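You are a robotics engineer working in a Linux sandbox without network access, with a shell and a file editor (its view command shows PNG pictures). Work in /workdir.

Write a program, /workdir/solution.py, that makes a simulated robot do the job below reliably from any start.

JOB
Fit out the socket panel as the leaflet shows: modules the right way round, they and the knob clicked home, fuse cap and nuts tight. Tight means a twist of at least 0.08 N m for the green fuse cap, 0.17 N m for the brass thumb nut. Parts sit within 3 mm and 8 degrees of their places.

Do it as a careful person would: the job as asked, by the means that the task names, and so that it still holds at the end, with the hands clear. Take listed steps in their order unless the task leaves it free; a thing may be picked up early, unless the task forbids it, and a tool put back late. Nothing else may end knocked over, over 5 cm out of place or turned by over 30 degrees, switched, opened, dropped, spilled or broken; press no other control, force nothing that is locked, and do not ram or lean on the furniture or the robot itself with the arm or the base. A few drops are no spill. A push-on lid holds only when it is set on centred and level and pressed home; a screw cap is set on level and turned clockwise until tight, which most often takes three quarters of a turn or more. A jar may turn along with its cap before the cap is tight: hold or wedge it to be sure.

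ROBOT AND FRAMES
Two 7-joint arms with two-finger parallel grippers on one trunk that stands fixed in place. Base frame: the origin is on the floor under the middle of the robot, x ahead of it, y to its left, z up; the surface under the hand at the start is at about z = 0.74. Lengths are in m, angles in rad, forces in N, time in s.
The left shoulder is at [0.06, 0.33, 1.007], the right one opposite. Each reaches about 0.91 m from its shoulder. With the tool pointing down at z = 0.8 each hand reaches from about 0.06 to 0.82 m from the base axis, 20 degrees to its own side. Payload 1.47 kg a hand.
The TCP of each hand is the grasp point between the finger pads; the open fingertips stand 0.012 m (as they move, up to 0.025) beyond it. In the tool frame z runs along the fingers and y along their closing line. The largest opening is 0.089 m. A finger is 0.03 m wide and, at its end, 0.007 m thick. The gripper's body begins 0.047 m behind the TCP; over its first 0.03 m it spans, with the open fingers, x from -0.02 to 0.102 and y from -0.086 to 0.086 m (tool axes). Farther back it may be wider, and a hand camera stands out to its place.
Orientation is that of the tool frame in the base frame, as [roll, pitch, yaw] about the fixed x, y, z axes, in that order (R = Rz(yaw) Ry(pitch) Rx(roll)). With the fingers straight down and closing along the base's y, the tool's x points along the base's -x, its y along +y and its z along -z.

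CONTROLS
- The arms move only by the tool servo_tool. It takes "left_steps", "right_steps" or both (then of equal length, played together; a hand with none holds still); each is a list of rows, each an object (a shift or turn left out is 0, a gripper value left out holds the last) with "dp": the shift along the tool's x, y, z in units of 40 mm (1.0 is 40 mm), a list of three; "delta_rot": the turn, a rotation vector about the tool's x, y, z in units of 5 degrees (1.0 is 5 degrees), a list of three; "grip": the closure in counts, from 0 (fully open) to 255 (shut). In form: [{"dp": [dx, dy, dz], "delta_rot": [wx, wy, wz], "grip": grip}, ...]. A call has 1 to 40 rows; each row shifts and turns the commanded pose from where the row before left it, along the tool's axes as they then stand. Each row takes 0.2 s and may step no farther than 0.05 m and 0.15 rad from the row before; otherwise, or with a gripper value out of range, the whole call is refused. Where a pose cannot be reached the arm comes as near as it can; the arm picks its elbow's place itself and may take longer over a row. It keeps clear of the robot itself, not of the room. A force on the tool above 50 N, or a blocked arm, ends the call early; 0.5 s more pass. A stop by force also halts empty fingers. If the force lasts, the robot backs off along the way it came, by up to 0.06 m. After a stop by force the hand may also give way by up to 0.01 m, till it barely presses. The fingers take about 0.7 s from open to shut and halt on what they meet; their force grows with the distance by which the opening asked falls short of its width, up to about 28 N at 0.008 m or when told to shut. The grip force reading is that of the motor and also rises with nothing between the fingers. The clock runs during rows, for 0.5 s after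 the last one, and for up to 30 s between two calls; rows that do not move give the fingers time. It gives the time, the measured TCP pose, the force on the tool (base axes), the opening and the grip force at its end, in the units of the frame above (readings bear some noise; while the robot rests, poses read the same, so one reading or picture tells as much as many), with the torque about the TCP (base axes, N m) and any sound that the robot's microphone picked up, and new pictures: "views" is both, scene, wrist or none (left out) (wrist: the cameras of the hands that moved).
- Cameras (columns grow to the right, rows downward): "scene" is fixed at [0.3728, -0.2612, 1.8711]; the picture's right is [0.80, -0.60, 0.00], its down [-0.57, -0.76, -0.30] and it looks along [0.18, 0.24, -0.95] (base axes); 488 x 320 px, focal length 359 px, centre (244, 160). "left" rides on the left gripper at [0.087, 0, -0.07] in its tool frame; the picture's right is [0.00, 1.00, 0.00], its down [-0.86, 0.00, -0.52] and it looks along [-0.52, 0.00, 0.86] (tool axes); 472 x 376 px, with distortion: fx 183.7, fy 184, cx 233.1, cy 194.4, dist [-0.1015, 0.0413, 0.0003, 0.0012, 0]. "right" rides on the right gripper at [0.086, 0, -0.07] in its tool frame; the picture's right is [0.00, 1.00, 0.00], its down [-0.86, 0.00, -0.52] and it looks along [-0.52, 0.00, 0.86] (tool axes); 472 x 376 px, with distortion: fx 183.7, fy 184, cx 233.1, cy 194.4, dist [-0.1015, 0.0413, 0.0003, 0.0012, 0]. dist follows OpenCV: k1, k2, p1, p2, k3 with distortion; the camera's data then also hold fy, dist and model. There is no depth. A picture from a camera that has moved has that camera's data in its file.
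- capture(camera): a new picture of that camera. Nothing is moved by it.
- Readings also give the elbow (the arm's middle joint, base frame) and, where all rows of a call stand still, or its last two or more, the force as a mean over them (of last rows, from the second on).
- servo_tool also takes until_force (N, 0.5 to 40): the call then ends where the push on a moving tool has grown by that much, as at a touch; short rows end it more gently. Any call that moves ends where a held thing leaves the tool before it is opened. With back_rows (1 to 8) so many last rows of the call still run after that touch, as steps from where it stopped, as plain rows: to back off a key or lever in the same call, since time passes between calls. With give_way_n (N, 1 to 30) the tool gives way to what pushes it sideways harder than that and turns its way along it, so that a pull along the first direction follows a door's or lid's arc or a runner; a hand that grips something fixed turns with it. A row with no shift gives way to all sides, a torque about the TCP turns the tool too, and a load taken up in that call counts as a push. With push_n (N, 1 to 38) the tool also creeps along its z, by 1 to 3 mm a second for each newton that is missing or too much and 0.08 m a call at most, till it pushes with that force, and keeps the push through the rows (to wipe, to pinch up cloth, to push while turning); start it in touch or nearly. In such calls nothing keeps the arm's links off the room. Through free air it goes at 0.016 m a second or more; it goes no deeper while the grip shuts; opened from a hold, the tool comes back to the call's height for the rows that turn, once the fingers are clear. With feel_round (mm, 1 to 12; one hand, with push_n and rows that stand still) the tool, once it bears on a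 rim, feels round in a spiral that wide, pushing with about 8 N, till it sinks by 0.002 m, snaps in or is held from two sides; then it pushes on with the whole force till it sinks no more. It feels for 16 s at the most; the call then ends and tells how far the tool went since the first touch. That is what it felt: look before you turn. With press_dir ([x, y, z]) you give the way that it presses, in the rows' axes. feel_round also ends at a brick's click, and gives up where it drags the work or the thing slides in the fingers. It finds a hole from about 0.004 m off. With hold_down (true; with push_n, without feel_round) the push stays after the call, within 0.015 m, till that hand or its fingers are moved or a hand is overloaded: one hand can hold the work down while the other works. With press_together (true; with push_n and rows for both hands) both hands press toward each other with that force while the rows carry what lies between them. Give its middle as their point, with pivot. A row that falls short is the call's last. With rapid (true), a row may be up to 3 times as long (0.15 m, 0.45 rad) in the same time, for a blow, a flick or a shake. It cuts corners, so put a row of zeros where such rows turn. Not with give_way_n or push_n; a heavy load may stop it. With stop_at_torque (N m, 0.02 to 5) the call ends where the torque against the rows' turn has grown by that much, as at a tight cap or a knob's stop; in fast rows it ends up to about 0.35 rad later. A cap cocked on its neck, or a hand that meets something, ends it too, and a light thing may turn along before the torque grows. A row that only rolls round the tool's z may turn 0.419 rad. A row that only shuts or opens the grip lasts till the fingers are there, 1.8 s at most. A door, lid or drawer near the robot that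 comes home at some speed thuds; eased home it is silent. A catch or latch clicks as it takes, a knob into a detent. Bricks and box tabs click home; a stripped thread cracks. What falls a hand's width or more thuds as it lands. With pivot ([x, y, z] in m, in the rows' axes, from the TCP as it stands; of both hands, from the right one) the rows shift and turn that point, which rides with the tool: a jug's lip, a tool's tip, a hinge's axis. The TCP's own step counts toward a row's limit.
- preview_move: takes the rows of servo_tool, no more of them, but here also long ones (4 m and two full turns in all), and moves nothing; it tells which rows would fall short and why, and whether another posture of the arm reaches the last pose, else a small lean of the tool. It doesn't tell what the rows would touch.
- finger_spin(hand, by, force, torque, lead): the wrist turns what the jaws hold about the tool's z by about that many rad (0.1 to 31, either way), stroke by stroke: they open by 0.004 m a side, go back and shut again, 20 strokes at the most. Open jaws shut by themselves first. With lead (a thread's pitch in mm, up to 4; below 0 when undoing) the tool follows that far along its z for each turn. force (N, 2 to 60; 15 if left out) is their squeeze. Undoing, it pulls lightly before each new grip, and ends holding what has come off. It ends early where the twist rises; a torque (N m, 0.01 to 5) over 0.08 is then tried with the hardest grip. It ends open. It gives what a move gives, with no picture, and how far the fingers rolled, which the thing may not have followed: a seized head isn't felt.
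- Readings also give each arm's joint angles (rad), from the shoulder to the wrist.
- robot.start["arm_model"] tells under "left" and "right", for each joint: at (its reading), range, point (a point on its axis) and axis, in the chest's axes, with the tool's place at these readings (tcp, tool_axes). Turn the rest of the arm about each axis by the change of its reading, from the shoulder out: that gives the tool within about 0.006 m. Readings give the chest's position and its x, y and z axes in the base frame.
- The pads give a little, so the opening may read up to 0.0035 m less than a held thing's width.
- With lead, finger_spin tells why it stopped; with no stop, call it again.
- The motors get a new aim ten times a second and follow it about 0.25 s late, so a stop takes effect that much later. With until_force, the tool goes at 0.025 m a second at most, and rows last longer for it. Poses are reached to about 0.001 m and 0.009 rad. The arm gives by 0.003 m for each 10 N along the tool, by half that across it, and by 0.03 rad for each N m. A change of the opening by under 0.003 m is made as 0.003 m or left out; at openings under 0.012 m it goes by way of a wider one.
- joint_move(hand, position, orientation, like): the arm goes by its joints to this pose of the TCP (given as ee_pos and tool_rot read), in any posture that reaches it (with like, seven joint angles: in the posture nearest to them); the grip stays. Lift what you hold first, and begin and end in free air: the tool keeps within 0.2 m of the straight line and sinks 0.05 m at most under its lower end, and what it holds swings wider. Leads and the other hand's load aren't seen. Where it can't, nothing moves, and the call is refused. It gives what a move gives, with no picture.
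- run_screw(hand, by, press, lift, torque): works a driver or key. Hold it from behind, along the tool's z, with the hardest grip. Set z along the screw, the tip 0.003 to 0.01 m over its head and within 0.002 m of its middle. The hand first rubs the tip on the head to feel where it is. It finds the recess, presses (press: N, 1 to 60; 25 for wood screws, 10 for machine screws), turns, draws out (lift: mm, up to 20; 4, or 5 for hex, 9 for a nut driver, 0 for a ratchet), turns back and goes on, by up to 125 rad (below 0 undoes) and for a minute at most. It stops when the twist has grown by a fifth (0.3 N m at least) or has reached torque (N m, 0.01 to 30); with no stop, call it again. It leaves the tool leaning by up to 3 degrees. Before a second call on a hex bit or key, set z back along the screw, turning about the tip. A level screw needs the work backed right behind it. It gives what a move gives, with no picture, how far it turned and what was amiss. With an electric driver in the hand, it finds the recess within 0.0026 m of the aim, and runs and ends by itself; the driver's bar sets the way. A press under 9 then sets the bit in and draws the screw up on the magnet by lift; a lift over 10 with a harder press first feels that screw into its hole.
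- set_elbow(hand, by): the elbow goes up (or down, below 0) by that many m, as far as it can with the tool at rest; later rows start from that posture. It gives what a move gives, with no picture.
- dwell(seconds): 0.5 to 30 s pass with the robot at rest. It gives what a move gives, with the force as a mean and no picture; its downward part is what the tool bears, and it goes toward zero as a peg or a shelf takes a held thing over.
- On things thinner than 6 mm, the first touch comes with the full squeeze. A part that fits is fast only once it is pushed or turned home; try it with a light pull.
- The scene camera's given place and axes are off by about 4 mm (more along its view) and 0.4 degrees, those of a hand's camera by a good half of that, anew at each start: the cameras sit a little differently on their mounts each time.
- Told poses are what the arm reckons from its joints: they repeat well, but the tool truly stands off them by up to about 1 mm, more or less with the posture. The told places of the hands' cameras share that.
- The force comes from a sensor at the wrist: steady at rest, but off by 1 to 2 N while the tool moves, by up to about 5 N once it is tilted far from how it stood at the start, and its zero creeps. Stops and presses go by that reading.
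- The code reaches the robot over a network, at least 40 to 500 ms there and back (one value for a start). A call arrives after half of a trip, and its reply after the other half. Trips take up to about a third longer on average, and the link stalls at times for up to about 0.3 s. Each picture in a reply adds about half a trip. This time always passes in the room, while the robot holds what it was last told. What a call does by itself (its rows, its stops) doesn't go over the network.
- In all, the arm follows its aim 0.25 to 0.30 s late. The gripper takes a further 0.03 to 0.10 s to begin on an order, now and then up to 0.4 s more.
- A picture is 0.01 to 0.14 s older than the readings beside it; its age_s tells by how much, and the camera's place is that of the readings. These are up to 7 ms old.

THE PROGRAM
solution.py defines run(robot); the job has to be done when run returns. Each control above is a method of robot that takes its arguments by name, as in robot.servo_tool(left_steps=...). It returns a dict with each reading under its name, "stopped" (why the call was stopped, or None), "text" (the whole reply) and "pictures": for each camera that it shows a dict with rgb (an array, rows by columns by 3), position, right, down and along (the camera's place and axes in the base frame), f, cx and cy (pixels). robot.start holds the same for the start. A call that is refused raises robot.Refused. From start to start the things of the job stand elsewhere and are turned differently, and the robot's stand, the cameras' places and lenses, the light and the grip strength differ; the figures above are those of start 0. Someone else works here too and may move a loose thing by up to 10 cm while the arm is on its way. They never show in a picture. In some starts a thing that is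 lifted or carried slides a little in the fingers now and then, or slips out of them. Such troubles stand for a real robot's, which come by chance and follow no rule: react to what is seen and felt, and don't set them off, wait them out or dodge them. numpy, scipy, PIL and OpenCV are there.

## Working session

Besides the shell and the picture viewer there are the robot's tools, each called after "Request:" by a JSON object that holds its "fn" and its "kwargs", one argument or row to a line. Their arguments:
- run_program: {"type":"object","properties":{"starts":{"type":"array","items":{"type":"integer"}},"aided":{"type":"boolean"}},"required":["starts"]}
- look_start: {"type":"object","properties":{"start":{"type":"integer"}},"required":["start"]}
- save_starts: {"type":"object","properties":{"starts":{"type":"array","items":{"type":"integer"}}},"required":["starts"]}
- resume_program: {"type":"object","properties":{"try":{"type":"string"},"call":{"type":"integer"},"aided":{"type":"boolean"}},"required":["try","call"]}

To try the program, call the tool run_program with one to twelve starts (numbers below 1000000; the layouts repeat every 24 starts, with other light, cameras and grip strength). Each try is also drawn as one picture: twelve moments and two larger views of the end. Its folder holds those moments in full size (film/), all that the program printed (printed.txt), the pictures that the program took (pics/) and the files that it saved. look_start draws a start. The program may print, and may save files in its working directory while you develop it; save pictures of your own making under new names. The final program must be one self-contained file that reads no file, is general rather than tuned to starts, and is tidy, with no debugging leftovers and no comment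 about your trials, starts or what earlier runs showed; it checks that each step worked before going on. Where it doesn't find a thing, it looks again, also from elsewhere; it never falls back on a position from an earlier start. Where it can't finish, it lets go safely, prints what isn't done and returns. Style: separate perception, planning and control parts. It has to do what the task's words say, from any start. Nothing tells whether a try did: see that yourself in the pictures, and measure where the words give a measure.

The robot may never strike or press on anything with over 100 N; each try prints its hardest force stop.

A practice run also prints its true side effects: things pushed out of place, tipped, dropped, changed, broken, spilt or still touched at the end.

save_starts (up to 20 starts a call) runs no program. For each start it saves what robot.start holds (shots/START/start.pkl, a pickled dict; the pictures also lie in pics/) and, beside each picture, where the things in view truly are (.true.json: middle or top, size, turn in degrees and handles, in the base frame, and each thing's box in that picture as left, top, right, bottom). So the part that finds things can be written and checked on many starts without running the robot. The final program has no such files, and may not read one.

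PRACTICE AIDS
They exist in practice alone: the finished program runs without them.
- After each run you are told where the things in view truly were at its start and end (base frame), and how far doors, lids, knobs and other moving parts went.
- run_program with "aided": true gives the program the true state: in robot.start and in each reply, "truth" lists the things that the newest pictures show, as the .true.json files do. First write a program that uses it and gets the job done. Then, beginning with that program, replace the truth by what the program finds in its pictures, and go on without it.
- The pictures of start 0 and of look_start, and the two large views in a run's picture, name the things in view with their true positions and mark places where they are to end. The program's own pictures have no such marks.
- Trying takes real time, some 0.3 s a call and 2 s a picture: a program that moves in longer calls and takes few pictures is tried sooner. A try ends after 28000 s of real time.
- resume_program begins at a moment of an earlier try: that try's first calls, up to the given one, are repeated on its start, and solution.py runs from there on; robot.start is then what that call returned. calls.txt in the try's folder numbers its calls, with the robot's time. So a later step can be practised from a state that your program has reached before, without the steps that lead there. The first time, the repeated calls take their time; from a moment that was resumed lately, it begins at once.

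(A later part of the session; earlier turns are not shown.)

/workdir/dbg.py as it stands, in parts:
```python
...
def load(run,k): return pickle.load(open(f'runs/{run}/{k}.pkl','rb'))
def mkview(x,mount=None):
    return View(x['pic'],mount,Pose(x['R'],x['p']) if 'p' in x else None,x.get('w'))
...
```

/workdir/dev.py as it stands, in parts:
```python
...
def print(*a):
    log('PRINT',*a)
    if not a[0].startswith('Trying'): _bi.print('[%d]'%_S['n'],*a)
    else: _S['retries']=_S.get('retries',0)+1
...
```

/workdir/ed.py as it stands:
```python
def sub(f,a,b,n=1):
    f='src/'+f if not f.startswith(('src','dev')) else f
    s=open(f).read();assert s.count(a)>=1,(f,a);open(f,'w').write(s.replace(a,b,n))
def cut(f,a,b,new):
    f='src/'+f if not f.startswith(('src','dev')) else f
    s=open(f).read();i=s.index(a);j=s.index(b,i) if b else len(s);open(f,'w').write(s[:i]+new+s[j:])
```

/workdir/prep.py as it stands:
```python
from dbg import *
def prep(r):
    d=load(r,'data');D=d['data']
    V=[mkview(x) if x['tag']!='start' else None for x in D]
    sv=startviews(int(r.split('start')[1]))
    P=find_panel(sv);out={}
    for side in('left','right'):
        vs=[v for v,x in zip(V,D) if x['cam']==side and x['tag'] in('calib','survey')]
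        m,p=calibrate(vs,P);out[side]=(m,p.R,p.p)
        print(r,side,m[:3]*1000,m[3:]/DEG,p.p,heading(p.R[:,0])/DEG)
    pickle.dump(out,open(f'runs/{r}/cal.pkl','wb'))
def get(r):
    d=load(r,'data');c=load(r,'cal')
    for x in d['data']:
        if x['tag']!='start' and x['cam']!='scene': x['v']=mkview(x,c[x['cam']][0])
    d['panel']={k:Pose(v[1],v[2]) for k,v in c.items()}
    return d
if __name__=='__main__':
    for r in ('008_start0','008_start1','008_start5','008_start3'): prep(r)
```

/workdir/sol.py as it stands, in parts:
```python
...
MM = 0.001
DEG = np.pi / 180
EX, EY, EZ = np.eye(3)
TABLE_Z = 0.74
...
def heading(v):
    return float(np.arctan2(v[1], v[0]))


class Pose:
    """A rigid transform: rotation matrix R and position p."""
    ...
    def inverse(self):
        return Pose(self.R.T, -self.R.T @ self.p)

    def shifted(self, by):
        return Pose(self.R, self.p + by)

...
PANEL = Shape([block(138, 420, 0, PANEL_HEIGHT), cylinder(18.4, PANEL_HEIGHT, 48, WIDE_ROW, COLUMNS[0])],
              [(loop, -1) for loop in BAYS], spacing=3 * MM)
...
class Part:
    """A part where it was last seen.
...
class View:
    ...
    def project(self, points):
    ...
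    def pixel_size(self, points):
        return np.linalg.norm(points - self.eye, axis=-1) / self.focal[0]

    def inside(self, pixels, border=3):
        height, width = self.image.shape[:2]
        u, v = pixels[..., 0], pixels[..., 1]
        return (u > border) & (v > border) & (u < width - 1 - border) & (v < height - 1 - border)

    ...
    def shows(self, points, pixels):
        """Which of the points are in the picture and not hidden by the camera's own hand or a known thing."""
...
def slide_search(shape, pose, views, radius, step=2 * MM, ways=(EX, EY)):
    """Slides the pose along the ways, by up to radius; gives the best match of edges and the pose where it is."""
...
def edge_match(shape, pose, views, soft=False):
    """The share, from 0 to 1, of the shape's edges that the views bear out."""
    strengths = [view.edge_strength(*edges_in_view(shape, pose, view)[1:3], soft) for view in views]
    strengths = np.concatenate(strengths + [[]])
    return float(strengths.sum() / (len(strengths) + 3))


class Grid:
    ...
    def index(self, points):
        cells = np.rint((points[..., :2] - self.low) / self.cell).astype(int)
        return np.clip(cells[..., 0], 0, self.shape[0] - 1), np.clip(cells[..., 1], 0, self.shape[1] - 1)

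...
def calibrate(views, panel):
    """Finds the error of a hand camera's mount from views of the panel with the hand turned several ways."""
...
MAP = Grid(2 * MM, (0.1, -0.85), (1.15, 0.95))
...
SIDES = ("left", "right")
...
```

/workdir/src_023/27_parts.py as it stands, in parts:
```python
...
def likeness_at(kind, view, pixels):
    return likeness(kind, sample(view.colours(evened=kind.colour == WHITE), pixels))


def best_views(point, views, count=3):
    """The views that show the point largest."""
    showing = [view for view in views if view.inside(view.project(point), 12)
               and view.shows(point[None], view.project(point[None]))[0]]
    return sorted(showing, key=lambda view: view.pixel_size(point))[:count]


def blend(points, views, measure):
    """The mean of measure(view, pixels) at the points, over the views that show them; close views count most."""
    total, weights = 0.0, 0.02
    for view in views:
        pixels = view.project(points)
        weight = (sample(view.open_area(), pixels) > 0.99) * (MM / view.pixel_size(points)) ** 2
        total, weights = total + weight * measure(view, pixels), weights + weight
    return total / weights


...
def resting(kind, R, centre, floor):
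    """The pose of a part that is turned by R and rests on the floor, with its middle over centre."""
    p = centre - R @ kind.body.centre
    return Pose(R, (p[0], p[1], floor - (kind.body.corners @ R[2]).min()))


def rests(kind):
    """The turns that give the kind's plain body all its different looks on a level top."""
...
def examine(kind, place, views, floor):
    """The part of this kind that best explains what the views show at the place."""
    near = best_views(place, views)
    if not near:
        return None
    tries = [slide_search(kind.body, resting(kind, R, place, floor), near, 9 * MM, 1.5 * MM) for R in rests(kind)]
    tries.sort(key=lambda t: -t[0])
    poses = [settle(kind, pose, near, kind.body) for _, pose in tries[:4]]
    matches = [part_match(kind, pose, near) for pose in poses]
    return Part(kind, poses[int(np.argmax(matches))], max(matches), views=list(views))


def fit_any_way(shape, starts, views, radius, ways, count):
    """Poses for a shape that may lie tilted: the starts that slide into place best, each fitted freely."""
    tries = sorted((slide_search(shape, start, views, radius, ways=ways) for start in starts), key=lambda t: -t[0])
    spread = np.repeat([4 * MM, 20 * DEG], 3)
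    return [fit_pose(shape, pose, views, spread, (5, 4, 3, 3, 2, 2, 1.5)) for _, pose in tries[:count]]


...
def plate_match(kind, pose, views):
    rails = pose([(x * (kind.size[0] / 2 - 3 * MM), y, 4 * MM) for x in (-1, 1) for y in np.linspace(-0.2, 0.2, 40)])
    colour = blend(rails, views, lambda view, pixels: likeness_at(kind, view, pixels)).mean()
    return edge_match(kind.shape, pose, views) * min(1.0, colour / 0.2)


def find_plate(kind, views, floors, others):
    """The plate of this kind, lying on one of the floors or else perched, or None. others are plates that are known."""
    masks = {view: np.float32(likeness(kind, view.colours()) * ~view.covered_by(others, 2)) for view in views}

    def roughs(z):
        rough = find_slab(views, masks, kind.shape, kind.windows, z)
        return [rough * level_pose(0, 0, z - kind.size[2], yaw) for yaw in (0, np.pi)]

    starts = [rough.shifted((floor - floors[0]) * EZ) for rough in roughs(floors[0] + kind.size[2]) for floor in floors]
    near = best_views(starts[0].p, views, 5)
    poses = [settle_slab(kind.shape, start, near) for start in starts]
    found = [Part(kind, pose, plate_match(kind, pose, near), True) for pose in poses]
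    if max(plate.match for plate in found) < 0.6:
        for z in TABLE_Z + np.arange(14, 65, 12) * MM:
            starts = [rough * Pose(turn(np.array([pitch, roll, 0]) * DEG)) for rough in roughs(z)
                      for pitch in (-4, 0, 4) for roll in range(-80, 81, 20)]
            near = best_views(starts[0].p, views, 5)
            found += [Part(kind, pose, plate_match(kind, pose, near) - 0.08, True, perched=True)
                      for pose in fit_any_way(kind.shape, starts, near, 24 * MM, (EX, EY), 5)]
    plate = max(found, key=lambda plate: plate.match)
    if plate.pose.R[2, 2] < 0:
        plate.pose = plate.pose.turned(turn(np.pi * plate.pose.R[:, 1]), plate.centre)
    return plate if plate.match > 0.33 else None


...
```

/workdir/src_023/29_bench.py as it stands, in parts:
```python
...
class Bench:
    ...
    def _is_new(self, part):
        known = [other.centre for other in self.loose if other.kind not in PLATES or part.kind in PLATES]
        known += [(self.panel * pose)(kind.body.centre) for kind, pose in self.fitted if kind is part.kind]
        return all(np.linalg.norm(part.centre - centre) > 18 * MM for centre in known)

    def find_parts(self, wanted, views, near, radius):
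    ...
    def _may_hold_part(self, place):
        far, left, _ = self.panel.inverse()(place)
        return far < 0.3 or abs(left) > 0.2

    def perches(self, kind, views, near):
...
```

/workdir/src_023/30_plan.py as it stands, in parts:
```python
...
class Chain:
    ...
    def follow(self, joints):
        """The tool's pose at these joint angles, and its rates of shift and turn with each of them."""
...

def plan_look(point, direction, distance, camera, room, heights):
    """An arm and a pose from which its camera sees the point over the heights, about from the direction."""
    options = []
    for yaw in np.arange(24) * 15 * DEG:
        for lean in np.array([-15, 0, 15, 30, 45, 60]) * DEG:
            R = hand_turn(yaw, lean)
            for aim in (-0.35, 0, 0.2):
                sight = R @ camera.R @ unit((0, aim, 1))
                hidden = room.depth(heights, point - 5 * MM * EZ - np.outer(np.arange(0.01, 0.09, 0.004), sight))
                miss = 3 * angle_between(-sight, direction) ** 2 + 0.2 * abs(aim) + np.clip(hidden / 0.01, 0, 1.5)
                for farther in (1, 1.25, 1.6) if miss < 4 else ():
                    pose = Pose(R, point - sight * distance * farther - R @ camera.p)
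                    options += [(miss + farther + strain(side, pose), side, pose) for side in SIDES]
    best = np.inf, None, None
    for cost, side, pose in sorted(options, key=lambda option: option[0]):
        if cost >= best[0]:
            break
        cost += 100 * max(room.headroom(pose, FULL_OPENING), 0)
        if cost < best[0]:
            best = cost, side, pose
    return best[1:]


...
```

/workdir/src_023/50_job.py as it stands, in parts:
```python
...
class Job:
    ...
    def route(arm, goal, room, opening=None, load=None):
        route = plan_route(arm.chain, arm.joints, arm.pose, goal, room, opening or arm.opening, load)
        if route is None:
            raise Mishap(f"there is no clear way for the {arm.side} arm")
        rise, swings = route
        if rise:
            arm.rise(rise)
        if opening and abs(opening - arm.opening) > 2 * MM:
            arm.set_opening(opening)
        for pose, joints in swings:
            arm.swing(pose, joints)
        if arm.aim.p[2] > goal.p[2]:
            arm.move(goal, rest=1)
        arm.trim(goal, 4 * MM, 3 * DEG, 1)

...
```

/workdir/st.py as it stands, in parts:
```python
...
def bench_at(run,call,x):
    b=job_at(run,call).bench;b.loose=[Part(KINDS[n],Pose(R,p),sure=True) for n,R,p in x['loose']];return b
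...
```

```bash
cd /workdir && cat dbg.py tplate.py; cat > t15.py <<'E'
from tsur import *
r=sys.argv[1]
X=[load(r,'v%03d'%k) for k in range(12)]
P=Pose(*X[-1]['panel'])
for side in SIDES:
    vs=[mkview(x) for x in X if x['cam']==side]
    m,p=calibrate(vs,P);print(side,m[:3]*1000,m[3:]/DEG,p.p,heading(p.R[:,0])/DEG,[round(edge_match(PANEL,p,[v]),2) for v in vs],[round(v.noise,2) for v in vs])
print([t for t in X[0]['truth'] if 'panel' in t['name']])
E
python t15.py 023_start19
```

```text
from sol import *
import pickle
def load(run,k): return pickle.load(open(f'runs/{run}/{k}.pkl','rb'))
def mkview(x,mount=None):
    return View(x['pic'],mount,Pose(x['R'],x['p']) if 'p' in x else None,x.get('w'))
def draw(view,items,s=3,box=None,gain=1.4,flip=False):
    im=cv2.convertScaleAbs(cv2.resize(view.image[...,::-1],None,fx=s,fy=s,interpolation=cv2.INTER_CUBIC),alpha=gain)
    for it in items:
        if len(it)==2: px=edges_in_view(it[0],it[1],view)[1]
        else: px=view.project(it[1](it[0].points))
        for u,v in (px+.5)*s: cv2.circle(im,(int(u),int(v)),1 if s>2.5 else 0,(0,0,255),-1)
    if box is not None:
        im=cv2.copyMakeBorder(im,600,600,600,600,0);b=(np.array(box)*s).astype(int)+600;w=int((box[2]-box[0])*s+.01);h=int((box[3]-box[1])*s+.01);im=im[b[1]:b[1]+h,b[0]:b[0]+w]
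    return np.ascontiguousarray(im[::-1,::-1] if flip else im)
def around(view,p,r): 
    u,v=np.round(view.project(p)).astype(int);return (u-r,v-r,u+r,v+r)
def tile(ims,cols,out='v/a.png'):
    ims=list(ims)
    while len(ims)%cols: ims.append(ims[0]*0)
    cv2.imwrite(out,np.vstack([np.hstack(ims[j:j+cols]) for j in range(0,len(ims),cols)]))
def label(im,t): cv2.putText(im,t,(3,14),0,.5,(0,0,0),3);cv2.putText(im,t,(3,14),0,.5,(0,255,255),1);return im

def startviews(i):
    s=pickle.load(open(f'shots/{i}/start.pkl','rb'));V=[View(s['pictures']['scene'])]
    for k in ('left','right'): V.append(View(s['pictures'][k],None,Pose(Rotation.from_euler('xyz',s[k+'_tool_rot']).as_matrix(),s[k+'_ee_pos']),s[k+'_gripper_width']))
    return V
np.set_printoptions(precision=4,suppress=True,linewidth=200)
from st import *
import time,sys
CASES=[('022_start16',1490,(306,307,308),NARROW_PLATE),('022_start16',1515,(312,313,314),NARROW_PLATE),('022_start16',1540,(318,319,320),NARROW_PLATE),('022_start16',1500,(309,310,311),NARROW_PLATE),('017_start12',446,(68,69,70),WIDE_PLATE),('017_start11',628,(87,88),WIDE_PLATE),('015_start2',562,(85,86),NARROW_PLATE)]
for run,call,ids,kind in CASES:
    X=[load(run,'v%03d'%k) for k in ids];V=[mkview(x,x['mount']) for x in X]
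    try: b=bench_at(run,call,X[0])
    except Exception as e:
        b=Bench(Pose(*X[0]['panel']));b.loose=[Part(KINDS[n],Pose(R,p),sure=True) for n,R,p in X[0]['loose']]
    b.loose=[p for p in b.loose if p.kind is not kind];t=time.time()
    T=[t for t in X[0]['truth'] if kind.name.split()[0]+' cover' in t['name']]
    b.find_parts({kind:1},V,b.panel.p,1)
    print(run,ids,[('%.2f'%p.match,p.perched,(p.centre*1000).round(),p.pose.R[:,2].round(2),p.pose.R[:,1].round(2)) for p in b.of_kind(kind)],[(t['centre'],t['yaw'],t['tilt']) for t in T],'%.1fs'%(time.time()-t))
left [ 0.5055 -1.2198 -0.4931] [0.1591 0.0882 0.0099] [0.5631 0.0212 0.74  ] 0.13996398507946525 [0.74, 0.62, 0.75, 0.0, 0.7, 0.71] [0.48, 0.62, 0.6, 0.62, 0.63, 0.5]
right [2.1309 3.2355 1.1404] [-0.0849  0.1511  0.0856] [0.5609 0.0203 0.74  ] 0.0178509338531798 [0.72, 0.61, 0.75, 0.0, 0.71, 0.68] [0.58, 0.72, 0.7, 0.61, 0.66, 0.59]
[]
```

```bash
cd /workdir && cat > t16.py <<'E'
import json,glob,numpy as np,collections
R=collections.defaultdict(list)
for i in range(24):
    T={}
    for f in glob.glob(f'shots/{i}/pics/*.true.json'):
        d=json.load(open(f))
        d=d if isinstance(d,list) else d.get('things',d)
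        for t in d: T[t['name'],tuple(np.round(t['centre'][:2],2))]=t
    T=list(T.values())
    P=[t for t in T if t['name'].endswith('panel')]
    if not P: print(i,[t['name'] for t in T]);continue
    c=np.array(P[0]['centre'][:2])
    for t in T: R[t['name']].append(np.array(t['centre'][:2])-c)
for n,v in R.items():
    v=np.array(v);print(n,len(v),v.min(0).round(2),v.max(0).round(2))
E
python t16.py; grep -n "SEARCHED\|PRINT" runs/023_start21/log.txt | head -20
```

```text
0 ['narrow cover plate', 'wide cover plate', 'white socket module', 'white socket module', 'white socket module', 'grey charger module', 'blue timer module', 'white switch module', 'white switch module', 'white switch module', 'white switch module', 'red switch module', 'amber pilot light', 'black timer knob', 'green fuse cap', 'brass thumb nut']
1 ['white cartridge fuse', 'narrow cover plate', 'wide cover plate', 'white socket module', 'white socket module', 'white socket module', 'grey charger module', 'blue timer module', 'white switch module', 'white switch module', 'white switch module', 'white switch module', 'red switch module', 'amber pilot light', 'black timer knob', 'green fuse cap']
2 ['white cartridge fuse', 'narrow cover plate', 'wide cover plate', 'white socket module', 'white socket module', 'white socket module', 'grey charger module', 'blue timer module', 'white switch module', 'white switch module', 'white switch module', 'white switch module', 'red switch module', 'amber pilot light', 'black timer knob', 'green fuse cap']
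3 ['white cartridge fuse', 'narrow cover plate', 'wide cover plate', 'white socket module', 'white socket module', 'white socket module', 'grey charger module', 'blue timer module', 'white switch module', 'white switch module', 'white switch module', 'white switch module', 'red switch module', 'amber pilot light', 'black timer knob', 'green fuse cap']
4 ['narrow cover plate', 'wide cover plate', 'white socket module', 'white socket module', 'white socket module', 'grey charger module', 'blue timer module', 'white switch module', 'white switch module', 'white switch module', 'white switch module', 'red switch module', 'amber pilot light', 'black timer knob', 'green fuse cap', 'brass thumb nut']
5 ['narrow cover plate', 'wide cover plate', 'white socket module', 'white socket module', 'white socket module', 'grey charger module', 'blue timer module', 'white switch module', 'white switch module', 'white switch module', 'white switch module', 'red switch module', 'amber pilot light', 'black timer knob', 'green fuse cap', 'brass thumb nut']
6 ['white cartridge fuse', 'narrow cover plate', 'wide cover plate', 'white socket module', 'white socket module', 'white socket module', 'grey charger module', 'blue timer module', 'white switch module', 'white switch module', 'white switch module', 'white switch module', 'red switch module', 'amber pilot light', 'black timer knob', 'green fuse cap']
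7 ['white cartridge fuse', 'narrow cover plate', 'wide cover plate', 'white socket module', 'white socket module', 'white socket module', 'grey charger module', 'blue timer module', 'white switch module', 'white switch module', 'white switch module', 'white switch module', 'red switch module', 'amber pilot light', 'black timer knob', 'green fuse cap']
8 ['white cartridge fuse', 'narrow cover plate', 'wide cover plate', 'white socket module', 'white socket module', 'white socket module', 'grey charger module', 'blue timer module', 'white switch module', 'white switch module', 'white switch module', 'white switch module', 'red switch module', 'amber pilot light', 'black timer knob', 'green fuse cap']
9 ['white cartridge fuse', 'narrow cover plate', 'wide cover plate', 'white socket module', 'white socket module', 'white socket module', 'grey charger module', 'blue timer module', 'white switch module', 'white switch module', 'white switch module', 'white switch module', 'red switch module', 'amber pilot light', 'black timer knob', 'green fuse cap']
10 ['white cartridge fuse', 'narrow cover plate', 'wide cover plate', 'white socket module', 'white socket module', 'white socket module', 'grey charger module', 'blue timer module', 'white switch module', 'white switch module', 'white switch module', 'white switch module', 'red switch module', 'amber pilot light', 'black timer knob', 'green fuse cap']
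11 ['narrow cover plate', 'wide cover plate', 'white socket module', 'white socket module', 'white socket module', 'grey charger module', 'blue timer module', 'white switch module', 'white switch module', 'white switch module', 'white switch module', 'red switch module', 'amber pilot light', 'black timer knob', 'green fuse cap', 'brass thumb nut']
12 ['narrow cover plate', 'wide cover plate', 'white socket module', 'white socket module', 'white socket module', 'grey charger module', 'blue timer module', 'white switch module', 'white switch module', 'white switch module', 'white switch module', 'red switch module', 'amber pilot light', 'black timer knob', 'green fuse cap', 'brass thumb nut']
13 ['narrow cover plate', 'wide cover plate', 'white socket module', 'white socket module', 'white socket module', 'grey charger module', 'blue timer module', 'white switch module', 'white switch module', 'white switch module', 'white switch module', 'red switch module', 'amber pilot light', 'black timer knob', 'green fuse cap', 'brass thumb nut']
14 ['narrow cover plate', 'wide cover plate', 'white socket module', 'white socket module', 'white socket module', 'grey charger module', 'blue timer module', 'white switch module', 'white switch module', 'white switch module', 'white switch module', 'red switch module', 'amber pilot light', 'black timer knob', 'green fuse cap', 'brass thumb nut']
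15 ['narrow cover plate', 'wide cover plate', 'white socket module', 'white socket module', 'white socket module', 'grey charger module', 'blue timer module', 'white switch module', 'white switch module', 'white switch module', 'white switch module', 'red switch module', 'amber pilot light', 'black timer knob', 'green fuse cap', 'brass thumb nut']
16 ['white cartridge fuse', 'narrow cover plate', 'wide cover plate', 'white socket module', 'white socket module', 'white socket module', 'grey charger module', 'blue timer module', 'white switch module', 'white switch module', 'white switch module', 'white switch module', 'red switch module', 'amber pilot light', 'black timer knob', 'green fuse cap']
17 ['white cartridge fuse', 'narrow cover plate', 'wide cover plate', 'white socket module', 'white socket module', 'white socket module', 'grey charger module', 'blue timer module', 'white switch module', 'white switch module', 'white switch module', 'white switch module', 'red switch module', 'amber pilot light', 'black timer knob', 'green fuse cap']
18 ['white cartridge fuse', 'narrow cover plate', 'wide cover plate', 'white socket module', 'white socket module', 'white socket module', 'grey charger module', 'blue timer module', 'white switch module', 'white switch module', 'white switch module', 'white switch module', 'red switch module', 'amber pilot light', 'black timer knob', 'green fuse cap']
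19 ['narrow cover plate', 'wide cover plate', 'white socket module', 'white socket module', 'white socket module', 'grey charger module', 'blue timer module', 'white switch module', 'white switch module', 'white switch module', 'white switch module', 'red switch module', 'amber pilot light', 'black timer knob', 'green fuse cap', 'brass thumb nut']
20 ['narrow cover plate', 'wide cover plate', 'white socket module', 'white socket module', 'white socket module', 'grey charger module', 'blue timer module', 'white switch module', 'white switch module', 'white switch module', 'white switch module', 'red switch module', 'amber pilot light', 'black timer knob', 'green fuse cap', 'brass thumb nut']
21 ['white cartridge fuse', 'narrow cover plate', 'wide cover plate', 'white socket module', 'white socket module', 'white socket module', 'grey charger module', 'blue timer module', 'white switch module', 'white switch module', 'white switch module', 'white switch module', 'red switch module', 'amber pilot light', 'black timer knob', 'green fuse cap']
22 ['narrow cover plate', 'wide cover plate', 'white socket module', 'white socket module', 'white socket module', 'grey charger module', 'blue timer module', 'white switch module', 'white switch module', 'white switch module', 'white switch module', 'red switch module', 'amber pilot light', 'black timer knob', 'green fuse cap', 'brass thumb nut']
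23 ['white cartridge fuse', 'narrow cover plate', 'wide cover plate', 'white socket module', 'white socket module', 'white socket module', 'grey charger module', 'blue timer module', 'white switch module', 'white switch module', 'white switch module', 'white switch module', 'red switch module', 'amber pilot light', 'black timer knob', 'green fuse cap']
144:[93 183s] SEARCHED socket  [('0.38', '', array([542.1, 607.4, 761. ]), '')]
151:[96 191s] PRINT Trying again: there is no clear way for the left arm.
153:[97 193s] PRINT Trying again: there is no clear way for the left arm.
195:[125 236s] SEARCHED socket  [('0.34', '', array([ 414.9, -405.8,  756. ]), 'TRUE-err [-0.1 -0.8 -0. ] yaw 1.0 tilt 0 foot 0.74')]
298:[189 348s] SEARCHED white switch  [('0.49', '', array([493.1, 278.9, 755.5]), 'TRUE-err [-0.9 -0.1  0.5] yaw -92.0 tilt 0 foot 0.74'), ('0.48', '', array([552.3, 330.6, 755.5]), 'TRUE-err [-0.7  0.6  0.5] yaw -110.0 tilt 0 foot 0.74'), ('0.46', '', array([521.5, 383.6, 755.5]), 'TRUE-err [-0.5  0.6  0.4] yaw -101.0 tilt 0 foot 0.74'), ('0.54', '', array([431.2, 133.5, 755.5]), 'TRUE-err [-0.8  0.5  0.5] yaw -58.0 tilt 0 foot 0.74')]
299:[189 348s] PRINT Trying again: the white switch is not where it was.
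345:[218 394s] PRINT Trying again: the left arm was stopped (left hand): the held thing left the tool.
358:[226 405s] SEARCHED white switch  [('0.48', '', array([552.3, 330.6, 755.5]), 'TRUE-err [-8.7 -9.4  0.5] yaw -144.0 tilt 0 foot 0.74'), ('0.46', '', array([521.5, 383.6, 755.5]), 'TRUE-err [-0.5  0.6  0.4] yaw -101.0 tilt 0 foot 0.74'), ('0.52', '', array([521.7, 322.2, 751. ]), 'TRUE-err [-0.4 -0.4 -0. ] yaw 58.0 tilt 90 foot 0.74')]
433:[273 478s] SEARCHED white switch  [('0.46', '', array([521.5, 383.6, 755.5]), 'TRUE-err [-0.5  0.6  0.4] yaw -101.0 tilt 0 foot 0.74'), ('0.49', '', array([560.2, 340.4, 755.5]), 'TRUE-err [-0.8  0.4  0.5] yaw -144.0 tilt 0 foot 0.74')]
434:[273 478s] PRINT Trying again: the white switch is not where it was.
1114:[717 1436s] PRINT The panel is fitted out.
```

```bash
cd /workdir && cat > t16.py <<'E'
from dbg import *
import glob,collections,os
R=collections.defaultdict(list)
for r in sorted(glob.glob('runs/01[57]_*')+glob.glob('runs/023*')):
    r=r[5:]
    if not os.path.exists(f'runs/{r}/v012.pkl'): continue
    x=load(r,'v012');P=Pose(*x['panel'])
    for n,Rm,p in x['loose']: R[n].append(P.inverse()(p)[:2])
    R['panel'].append(np.r_[P.p[:2]])
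for n,v in R.items():
    v=np.array(v);print(n,len(v),v.min(0).round(2),v.max(0).round(2))
E
python t16.py; python t3.py 023_start21:15:542,607,761:90 023_start21:16:542,607,761:90 023_start21:17:542,607,761:90 023_start21:18:542,607,761:90; grep -n "view" runs/023_start21/log.txt | head -30 | tr '\n' ' '; cat t3.py
```

```text
narrow plate 22 [ 0.12 -0.02] [0.15 0.04]
wide plate 22 [ 0.2  -0.02] [0.23 0.04]
fuse cap 22 [0.06 0.26] [0.36 0.45]
thumb nut 88 [ 0.1  -0.45] [ 0.36 -0.19]
white switch 88 [-0.21  0.15] [0.15 0.43]
socket 65 [-0.18 -0.46] [ 0.07 -0.17]
red switch 22 [0.01 0.23] [0.16 0.33]
fuse stand 22 [0.09 0.24] [0.23 0.36]
timer 22 [ 0.06 -0.35] [ 0.14 -0.21]
timer knob 22 [-0.02 -0.48] [ 0.22 -0.3 ]
pilot light 22 [-0.19  0.01] [0.33 0.42]
charger 22 [-0.1  -0.49] [ 0.14 -0.35]
panel 22 [ 0.56 -0.08] [0.56 0.12]
9:[7 16s]   view 0 left 12:[9 20s]   view 1 left 15:[11 23s]   view 2 left 18:[13 26s]   view 3 left 21:[15 29s]   view 4 left 24:[17 30s]   view 5 left 29:[20 37s]   view 6 right 32:[22 40s]   view 7 right 35:[24 44s]   view 8 right 38:[26 47s]   view 9 right 41:[28 50s]   view 10 right 44:[30 52s]   view 11 right 51:[33 72s]   view 12 right 62:[41 83s]   view 13 right 78:[50 101s]   view 14 right 89:[58 112s]   view 15 right 107:[69 148s]   view 16 left 110:[71 152s]   view 17 left 113:[73 155s]   view 18 left 116:[75 159s]   view 19 left 119:[77 161s]   view 20 left 122:[79 162s]   view 21 left 128:[83 169s]   view 22 right 131:[85 172s]   view 23 right 134:[87 176s]   view 24 right 137:[89 179s]   view 25 right 140:[91 181s]   view 26 right 143:[93 183s]   view 27 right 149:[96 191s]   view 28 left 159:[102 202s]   view 29 left from dbg import *
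import sys
KINDS={k.name:k for k in list(PARTS)+[FUSE]}
# t3.py run:view:x,y,z(mm)[:r] ... crops around a point with believed parts drawn
ims=[]
for a in sys.argv[1:]:
    run,k,p,*r=a.split(':');x=load(run,'v%03d'%int(k));v=mkview(x,x['mount']);p=np.array(list(map(float,p.split(','))))*MM;r=int(r[0]) if r else 50
    items=[(KINDS[n].shape,Pose(R,q)) for n,R,q in x['loose'] if np.linalg.norm(q-p)<.04] if r%2==0 else []
    ims.append(label(cv2.resize(draw(v,items,s=200/r,box=around(v,p,r),gain=170/np.percentile(v.image,85)),(400,400)),run[4:]+' '+k))
    print(a,[(t['name'][:14],t['centre'],t['yaw'],t['tilt']) for t in x['truth'] if np.linalg.norm(t['centre']-p)<.03])
tile(ims,min(3,len(ims)))Traceback (most recent call last):
  File "/workdir/t3.py", line 9, in <module>
    ims.append(label(cv2.resize(draw(v,items,s=200/r,box=around(v,p,r),gain=170/np.percentile(v.image,85)),(400,400)),run[4:]+' '+k))
                     ~~~~~~~~~~^^^^^^^^^^^^^^^^^^^^^^^^^^^^^^^^^^^^^^^^^^^^^^^^^^^^^^^^^^^^^^^^^^^^^^^^^^^^^^^^^^^^^^
cv2.error: OpenCV(4.12.0) /io/opencv/modules/imgproc/src/resize.cpp:4208: error: (-215:Assertion failed) !ssize.empty() in function 'resize'
```

```bash
cd /workdir && python t3.py 023_start21:19:542,607,761:91 023_start21:20:542,607,761:91 023_start21:21:542,607,761:91; python -c "
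from dbg import *
print(load('023_start21','v020')['panel'][1])"
```

```text
023_start21:19:542,607,761:91 []
023_start21:20:542,607,761:91 []
023_start21:21:542,607,761:91 []
[0.5622 0.0204 0.74  ]
```

View /workdir/v/a.png

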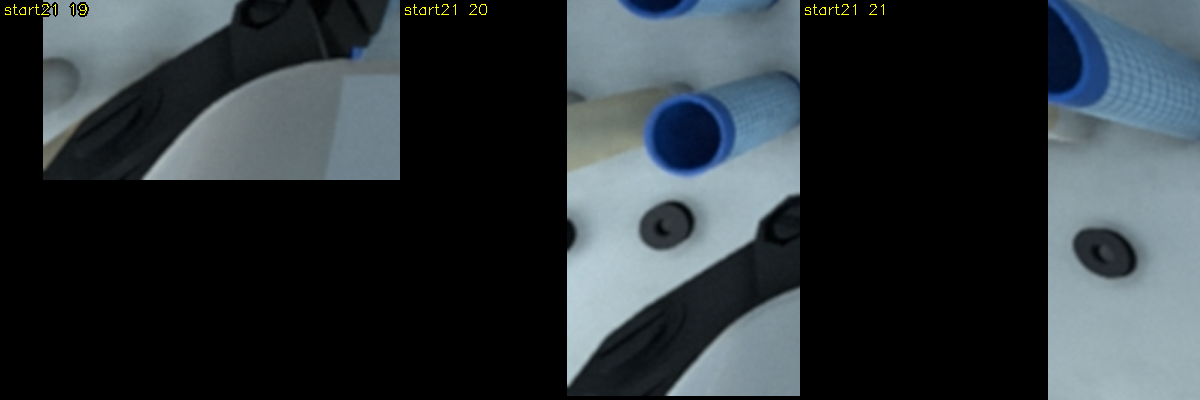

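```bash
cd /workdir && cat st.py; cat > t17.py <<'E'
from st import *
x=load('023_start21','v020')
b=bench_at('023_start21',40,x)
for p in ((542,607),(415,-405)):
    i,j=MAP.index(np.array(p)*MM);print(((b.clutter[i-30:i+31:4,j-30:j+31:4]-TABLE_Z)*1000).round().astype(int))
E
python t17.py
```

```text
from dbg import *
import sol,glob,io,zlib,re
G=vars(sol);NAMED={k:v for k,v in G.items() if isinstance(v,(Kind,Shape))};NAMED.update({'seat%d'%i:s for i,s in enumerate(LEAFLET)});NAMED['standbody']=FUSE_STAND.body
KINDS={k.name:k for k in list(PARTS)+[FUSE]}
class U(pickle.Unpickler):
    def persistent_load(s,k): return None if k in('robot','view') else G[k[6:]] if k.startswith('class:') else NAMED[k]
def job_at(run,call):
    fs=sorted(glob.glob(f'runs/{run}/state*.bin'),key=lambda f:int(f.split('_')[-1][:-4]));f=[f for f in fs if int(f.split('_')[-1][:-4])<=call][-1]
    return U(io.BytesIO(zlib.decompress(open(f,'rb').read()))).load()
def bench_at(run,call,x):
    b=job_at(run,call).bench;b.loose=[Part(KINDS[n],Pose(R,p),sure=True) for n,R,p in x['loose']];return b
def drops(run):
    L=open(f'runs/{run}/log.txt').read().split('\n')
    for i,l in enumerate(L):
        m=re.search(r'^\[(\d+) .*DROPPED (.*) at \[(.*)\]',l)
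        if m:
            ids=[int(re.search(r' view (\d+)',q).group(1)) for q in L[i:i+60] if ' view ' in q][:3]
            X=[load(run,'v%03d'%k) for k in ids];b=bench_at(run,int(m.group(1)),X[0])
            yield int(m.group(1)),KINDS[m.group(2)],b,b.panel(np.array(m.group(3).split(),float)*MM),[mkview(x,x['mount']) for x in X],X[-1]['truth'],ids
def terr(part,truth):
    c=part.pose(part.kind.shape.centre);t=min(truth,key=lambda t:np.linalg.norm(t['centre']-c));return '%s %s tilt%d'%(t['name'][:12],((c-t['centre'])*1000).round(),t['tilt'])
[[  0   0   0   0   0   0   0   0   0   0   0   0   0   0   0   0]
 [  0   0   0  24  24  12  12   0   0   0   0   0   0   0   0   0]
 [  0   0  36  36  36  24  12  12   0   0   0   0  12  12  12  12]
 [  0   0  36  36  36  24  12  12   0   0   0  24  24  24  24  12]
 [  0   0  36  36  36  24  12  12   0   0   0  36  36  24  24  24]
 [  0   0  36  36  24  24  12   0   0   0   0   0  36  36  24  24]
 [  0   0   0   0  12  12   0   0   0   0   0   0   0  24  24  12]
 [  0   0   0   0   0   0   0   0   0   0   0   0  24  24  24  12]
 [  0   0   0   0   0   0   0   0   0   0   0   0  24  24  24  12]
 [  0   0   0   0   0   0   0   0   0   0   0   0  36  24  24  12]
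 [  0   0   0   0   0   0   0   0   0   0   0  24  24  24  12  12]
 [  0   0  24  24  24  24  12  12   0   0   0  36  24  24  12  12]
 [ 48  48  48  84  84  72  72  60   0   0  36  36  24  24  12  12]
 [108 108  96  84  84  72  72  60  60  48  48 310 310 310 310 310]
 [108 108  96  84  84  72  72  72 310 310 310 310 310 310 310 310]
 [ 48  96  96  96 310 310 310 310 310 310 310 310 310 310 310 310]]
[[ 0  0  0  0  0  0  0  0  0  0  0  0  0  0  0  0]
 [ 0  0  0  0  0  0  0  0  0  0  0  0  0  0  0  0]
 [ 0  0  0  0  0  0  0  0  0  0  0  0  0  0  0  0]
 [ 0 12 12 12 12 12 12 12  0  0  0  0  0  0  0  0]
 [ 0 12 12 24 24 24 24 24 24 24  0  0  0  0  0  0]
 [ 0  0 12 24 24 36 36 36 36 36 36  0  0  0  0  0]
 [ 0  0  0 12 24 36 36 36 48 48 48  0  0  0  0  0]
 [ 0  0  0 12 24 36 36 36 48 48 48  0  0  0  0  0]
 [ 0  0  0 12 24 36 36 36 48 48 60 60  0  0  0  0]
 [ 0  0  0  0 24 36 36 48 48 48 60 60  0  0  0  0]
 [ 0  0  0  0  0  0 12 48 48 48 60  0  0  0  0  0]
 [ 0  0  0  0  0  0 12 24 48 48 48  0  0  0  0  0]
 [ 0  0  0  0  0  0  0  0  0  0  0  0  0  0  0  0]
 [ 0  0  0  0  0  0  0  0  0  0  0  0  0  0  0  0]
 [ 0  0  0  0  0  0  0  0  0  0  0  0  0  0  0  0]
 [ 0  0  0  0  0  0  0  0  0  0  0  0  0  0  0  0]]
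```

```bash
cd /workdir && grep -n "SEARCHED\|PRINT\|PERCH" runs/023_start20/log.txt | tail -32 | cut -c1-260; cat runs/023_start20/printed.txt | tail
```

```text
323:[200 348s] PRINT Trying again: the white switch lies another way round.
465:[289 498s] PRINT Trying again: the left arm was stopped (left hand): the held thing left the tool.
477:[297 508s] SEARCHED pilot light  [('0.54', '', array([580.1, 373.3, 749. ]), 'TRUE-err [1.1 0.3 0. ] yaw -172.0 tilt 90 foot 0.736')]
809:[512 881s] PRINT Trying again: the left arm was stopped (left hand): the held thing left the tool.
824:[522 897s] SEARCHED wide plate  [('0.73', '', array([777.6,  66.9, 756. ]), 'TRUE-err [ 0.6 -0.1 -0. ] yaw -90.0 tilt 0 foot 0.752')]
1073:[686 1245s] PRINT Trying again: the left arm was stopped (left hand): the held thing left the tool.
1086:[694 1259s] PERCHES [('0.40', array([ 603., -148.,  769.])), ('0.34', array([528., -97., 798.])), ('0.32', array([ 611., -187.,  746.])), ('0.31', array([ 535., -174.,  747.]))]
1099:[702 1275s] PERCHED 0.03 [ 607.2 -148.3  766.8] tilt 147 
1111:[709 1289s] PERCHED 0.20 [ 527.9 -110.9  793.7] tilt 155 
1124:[717 1303s] PERCHED 0.01 [ 615.5 -174.4  744.5] tilt 34 
1165:[743 1345s] PERCHES [('0.19', array([ 527., -144.,  752.])), ('0.17', array([ 583., -156.,  755.])), ('0.17', array([528., 156., 785.])), ('0.15', array([ 533., -106.,  803.]))]
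1177:[751 1358s] PERCHED 0.02 [ 518.9 -136.3  749.1] tilt 68 
1187:[757 1370s] PERCHED 0.02 [ 593.2 -153.   748.5] tilt 145 
1199:[764 1386s] PERCHED 0.24 [530.5 152.  778.9] tilt 120 TRUE-err [ 0.5 -3.   6.9] yaw -52.0 tilt 3 foot 0.755
1200:[764 1386s] SEARCHED thumb nut  [('0.51', '', array([ 822.5, -326. ,  746.5]), '')]
1334:[852 1570s] PERCHES [('0.25', array([ 600., -102.,  798.])), ('0.22', array([ 525., -146.,  752.])), ('0.18', array([ 533., -107.,  803.])), ('0.17', array([537., 247., 797.]))]
1344:[858 1583s] PERCHED 0.23 [ 593.3 -110.7  792.4] tilt 83 TRUE-err [-2.7  9.3  8.4] yaw 62.0 tilt 0 foot 0.778
1356:[865 1596s] PERCHED 0.02 [ 520.3 -135.6  752.8] tilt 113 
1372:[874 1615s] PERCHED 0.31 [ 529.  -119.1  792.8] tilt 133 
1373:[874 1615s] SEARCHED thumb nut  []
1414:[900 1655s] PERCHES [('0.33', array([ 601., -108.,  797.])), ('0.23', array([ 523., -147.,  752.])), ('0.21', array([ 539., -108.,  797.])), ('0.17', array([ 585., -153.,  746.]))]
1424:[906 1668s] PERCHED 0.58 [ 595.7 -119.8  785.1] tilt 175 TRUE-err [-0.3  0.2  1.1] yaw 62.0 tilt 0 foot 0.778
1436:[913 1684s] PERCHED 0.02 [ 521.1 -138.8  739.2] tilt 93 
1448:[920 1699s] PERCHED 0.46 [ 528.8 -119.1  789.7] tilt 41 
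1449:[920 1699s] SEARCHED thumb nut  []
1490:[946 1739s] PERCHES [('0.33', array([ 601., -108.,  798.])), ('0.21', array([ 525., -145.,  752.])), ('0.19', array([ 539., -108.,  798.])), ('0.18', array([535., 249., 803.]))]
1502:[954 1758s] PERCHED 0.37 [ 594.5 -118.4  789. ] tilt 143 TRUE-err [-1.5  1.6  5. ] yaw 62.0 tilt 0 foot 0.778
1514:[962 1771s] PERCHED 0.02 [ 535.4 -139.9  746.6] tilt 93 
1526:[969 1786s] PERCHED 0.49 [ 530.1 -119.6  789.4] tilt 171 
1527:[969 1786s] SEARCHED thumb nut  []
1528:[969 1786s] PRINT SKIP the thumb nut was not found
1532:[971 1790s] PRINT Not fitted: thumb nut.
[969] SKIP the thumb nut was not found
[971] Not fitted: thumb nut.
done 19 calls 971 views 194 clock 1790.5 real 1586 elbow y -0.3598 retries 5
```

```bash
cd /workdir && cat > e.py <<'E'
from ed import *
cut('27_parts.py','def best_views(','def blend(','''def best_views(points, views, count=3):
    """The views that show the point, or the points, largest."""
    points, sizes = np.atleast_2d(points), {}
    for view in views:
        pixels = view.project(points)
        sizes[view] = (view.inside(pixels, 12) & view.shows(points, pixels)) @ view.pixel_size(points) ** -2
    return sorted((view for view in views if sizes[view]), key=sizes.get, reverse=True)[:count]


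''')
sub('27_parts.py','''    tries = [slide_search(kind.body, resting(kind, R, place, floor), near, 9 * MM, 1.5 * MM) for R in rests(kind)]
''','''    radius = 1.5 * MM * round(kind.size.max() / (4 * MM))
    tries = [slide_search(kind.body, resting(kind, R, place, floor), near, radius, 1.5 * MM) for R in rests(kind)]
''')
sub('27_parts.py','''    colour = blend(rails, views, lambda view, pixels: likeness_at(kind, view, pixels)).mean()
''','''    colour = np.mean(blend(rails, views, lambda view, pixels: likeness_at(kind, view, pixels)))
''')
sub('27_parts.py','''    near = best_views(starts[0].p, views, 5)
    poses = [settle_slab''','''    near = best_views(starts[0](kind.skin), views, 5)
    poses = [settle_slab''')
sub('27_parts.py','''            near = best_views(starts[0].p, views, 5)
            found += [Part(kind, pose, plate_match(kind, pose, near) - 0.08, True, perched=True)
                      for pose in fit_any_way(kind.shape, starts, near, 24 * MM, (EX, EY), 5)]
''','''            near = best_views(starts[0](kind.skin), views, 5)
            found += [Part(kind, pose, plate_match(kind, pose, near) - 0.08, True, perched=True)
                      for pose in fit_any_way(kind.shape, starts, near, 24 * MM, (EX, EY), 5) if not lies_flat(pose)]
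''')
sub('27_parts.py','''    starts = [rough.shifted((floor - floors[0])''','''    def lies_flat(pose):
        lowest = np.sort(pose(kind.body.corners)[:, 2])[:4]
        return any(np.abs(lowest - floor).max() < 2.5 * MM for floor in floors)

    starts = [rough.shifted((floor - floors[0])''')
sub('29_bench.py','''        known += [(self.panel * pose)(kind.body.centre) for kind, pose in self.fitted if kind is part.kind]
        return all(np.linalg.norm(part.centre - centre) > 18 * MM for centre in known)
''','''        fitted = [(self.panel * pose)(kind.body.centre) for kind, pose in self.fitted if kind is part.kind]
        return all(np.linalg.norm(part.centre - centre) > gap
                   for centres, gap in ((known, 18 * MM), (fitted, 22 * MM)) for centre in centres)
''')
sub('29_bench.py','''        return far < 0.3 or abs(left) > 0.2
''','''        return (far < 0.3 or abs(left) > 0.2) and self.clutter[MAP.index(place)] < TABLE_Z + 0.115
''')
sub('30_plan.py','''def plan_look(''','''def in_stages(chain, joints, swings, stride=0.08):
    """Yields the swings cut into short ones, which the arm takes gently."""
    for pose, end in swings:
        path = [chain.follow(q)[0].p for q in np.linspace(joints, end, 9)]
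        length = np.linalg.norm(np.diff(path, axis=0), axis=1).sum()
        for q in np.linspace(joints, end, int(length / stride) + 2)[1:-1]:
            yield chain.follow(q)[0], q
        yield pose, end
        joints = end


def plan_look(''')
sub('50_job.py','''        for pose, joints in swings:
''','''        for pose, joints in swings if load is None else in_stages(arm.chain, arm.joints, swings):
''')
E
python e.py && ./build.sh && python tplate.py && time python tsur.py 023_start19 023_start21 023_start16 023_start17
```

```text
022_start16 (306, 307, 308) [('0.47', True, array([566., -81., 788.]), array([-0.68, -0.01,  0.73]), array([-0.01,  1.  ,  0.  ]))] [([0.566, -0.082, 0.789], -89.0, 44)] 9.3s
022_start16 (312, 313, 314) [('0.43', True, array([567., -56., 788.]), array([-1.  , -0.01,  0.03]), array([-0.01,  1.  , -0.03]))] [([0.567, -0.08, 0.793], -89.0, 90)] 8.7s
022_start16 (318, 319, 320) [('0.56', True, array([569., -98., 791.]), array([1.  , 0.02, 0.05]), array([-0.02,  1.  , -0.  ]))] [([0.567, -0.08, 0.793], -89.0, 90)] 8.9s
022_start16 (309, 310, 311) [('0.55', True, array([567., -81., 788.]), array([-0.69, -0.01,  0.73]), array([-0.01,  1.  ,  0.  ]))] [([0.566, -0.082, 0.789], -89.0, 44)] 8.4s
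017_start12 (68, 69, 70) [('0.39', True, array([661.,  25., 751.]), array([-0.33, -0.01,  0.94]), array([-0.  ,  1.  ,  0.01]))] [([0.66, 0.024, 0.753], -90.0, 12)] 9.2s
017_start11 (87, 88) [('0.73', False, array([695.,  24., 756.]), array([0., 0., 1.]), array([ 0.04,  1.  , -0.  ]))] [([0.695, 0.023, 0.756], -92.0, 0)] 1.2s
015_start2 (85, 86) [('0.76', False, array([706., -79., 756.]), array([-0., -0.,  1.]), array([0.02, 1.  , 0.  ]))] [([0.705, -0.079, 0.756], -91.0, 0)] 1.1s
023_start19 20 17s wie0.67 nae0.66 tht0.65 sot0.62 tht0.61? tib0.61 fup0.61 reh0.60 tht0.56 sot0.56 pit0.53 whh0.52 whh0.52 whh0.51 sot0.51 tht0.51 tir0.50 chr0.47 fud0.44 whh0.39 MISSING []
023_start21 19 16s nae0.74 wie0.71 tht0.62 fup0.59 tht0.57? pit0.57 reh0.55 whh0.55 fud0.52 tht0.51? sot0.50 sot0.50 whh0.49 sot0.48 whh0.48 tib0.46 whh0.46 tir0.44 chr0.36 MISSING ['thumb nut']
023_start16 20 16s wie0.66 whh0.66 nae0.64 fup0.63 tht0.60 fud0.59 whh0.57~ pit0.57 tht0.56? reh0.56 whh0.55 sot0.53 tir0.52 sot0.52 whh0.52 tib0.51 sot0.49 tht0.47? chr0.45 tht0.45 MISSING []
023_start17 20 16s wie0.71 nae0.68 fup0.65 tib0.62 sot0.61 tht0.60 pit0.59 sot0.59 tht0.57? whh0.57 reh0.56 sot0.54 whh0.52~ fud0.52 tir0.52 tht0.51? chr0.49 tht0.47? whh0.45 whh0.41 MISSING []
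real	1m6.472s
user	1m8.330s
sys	0m0.682s
```

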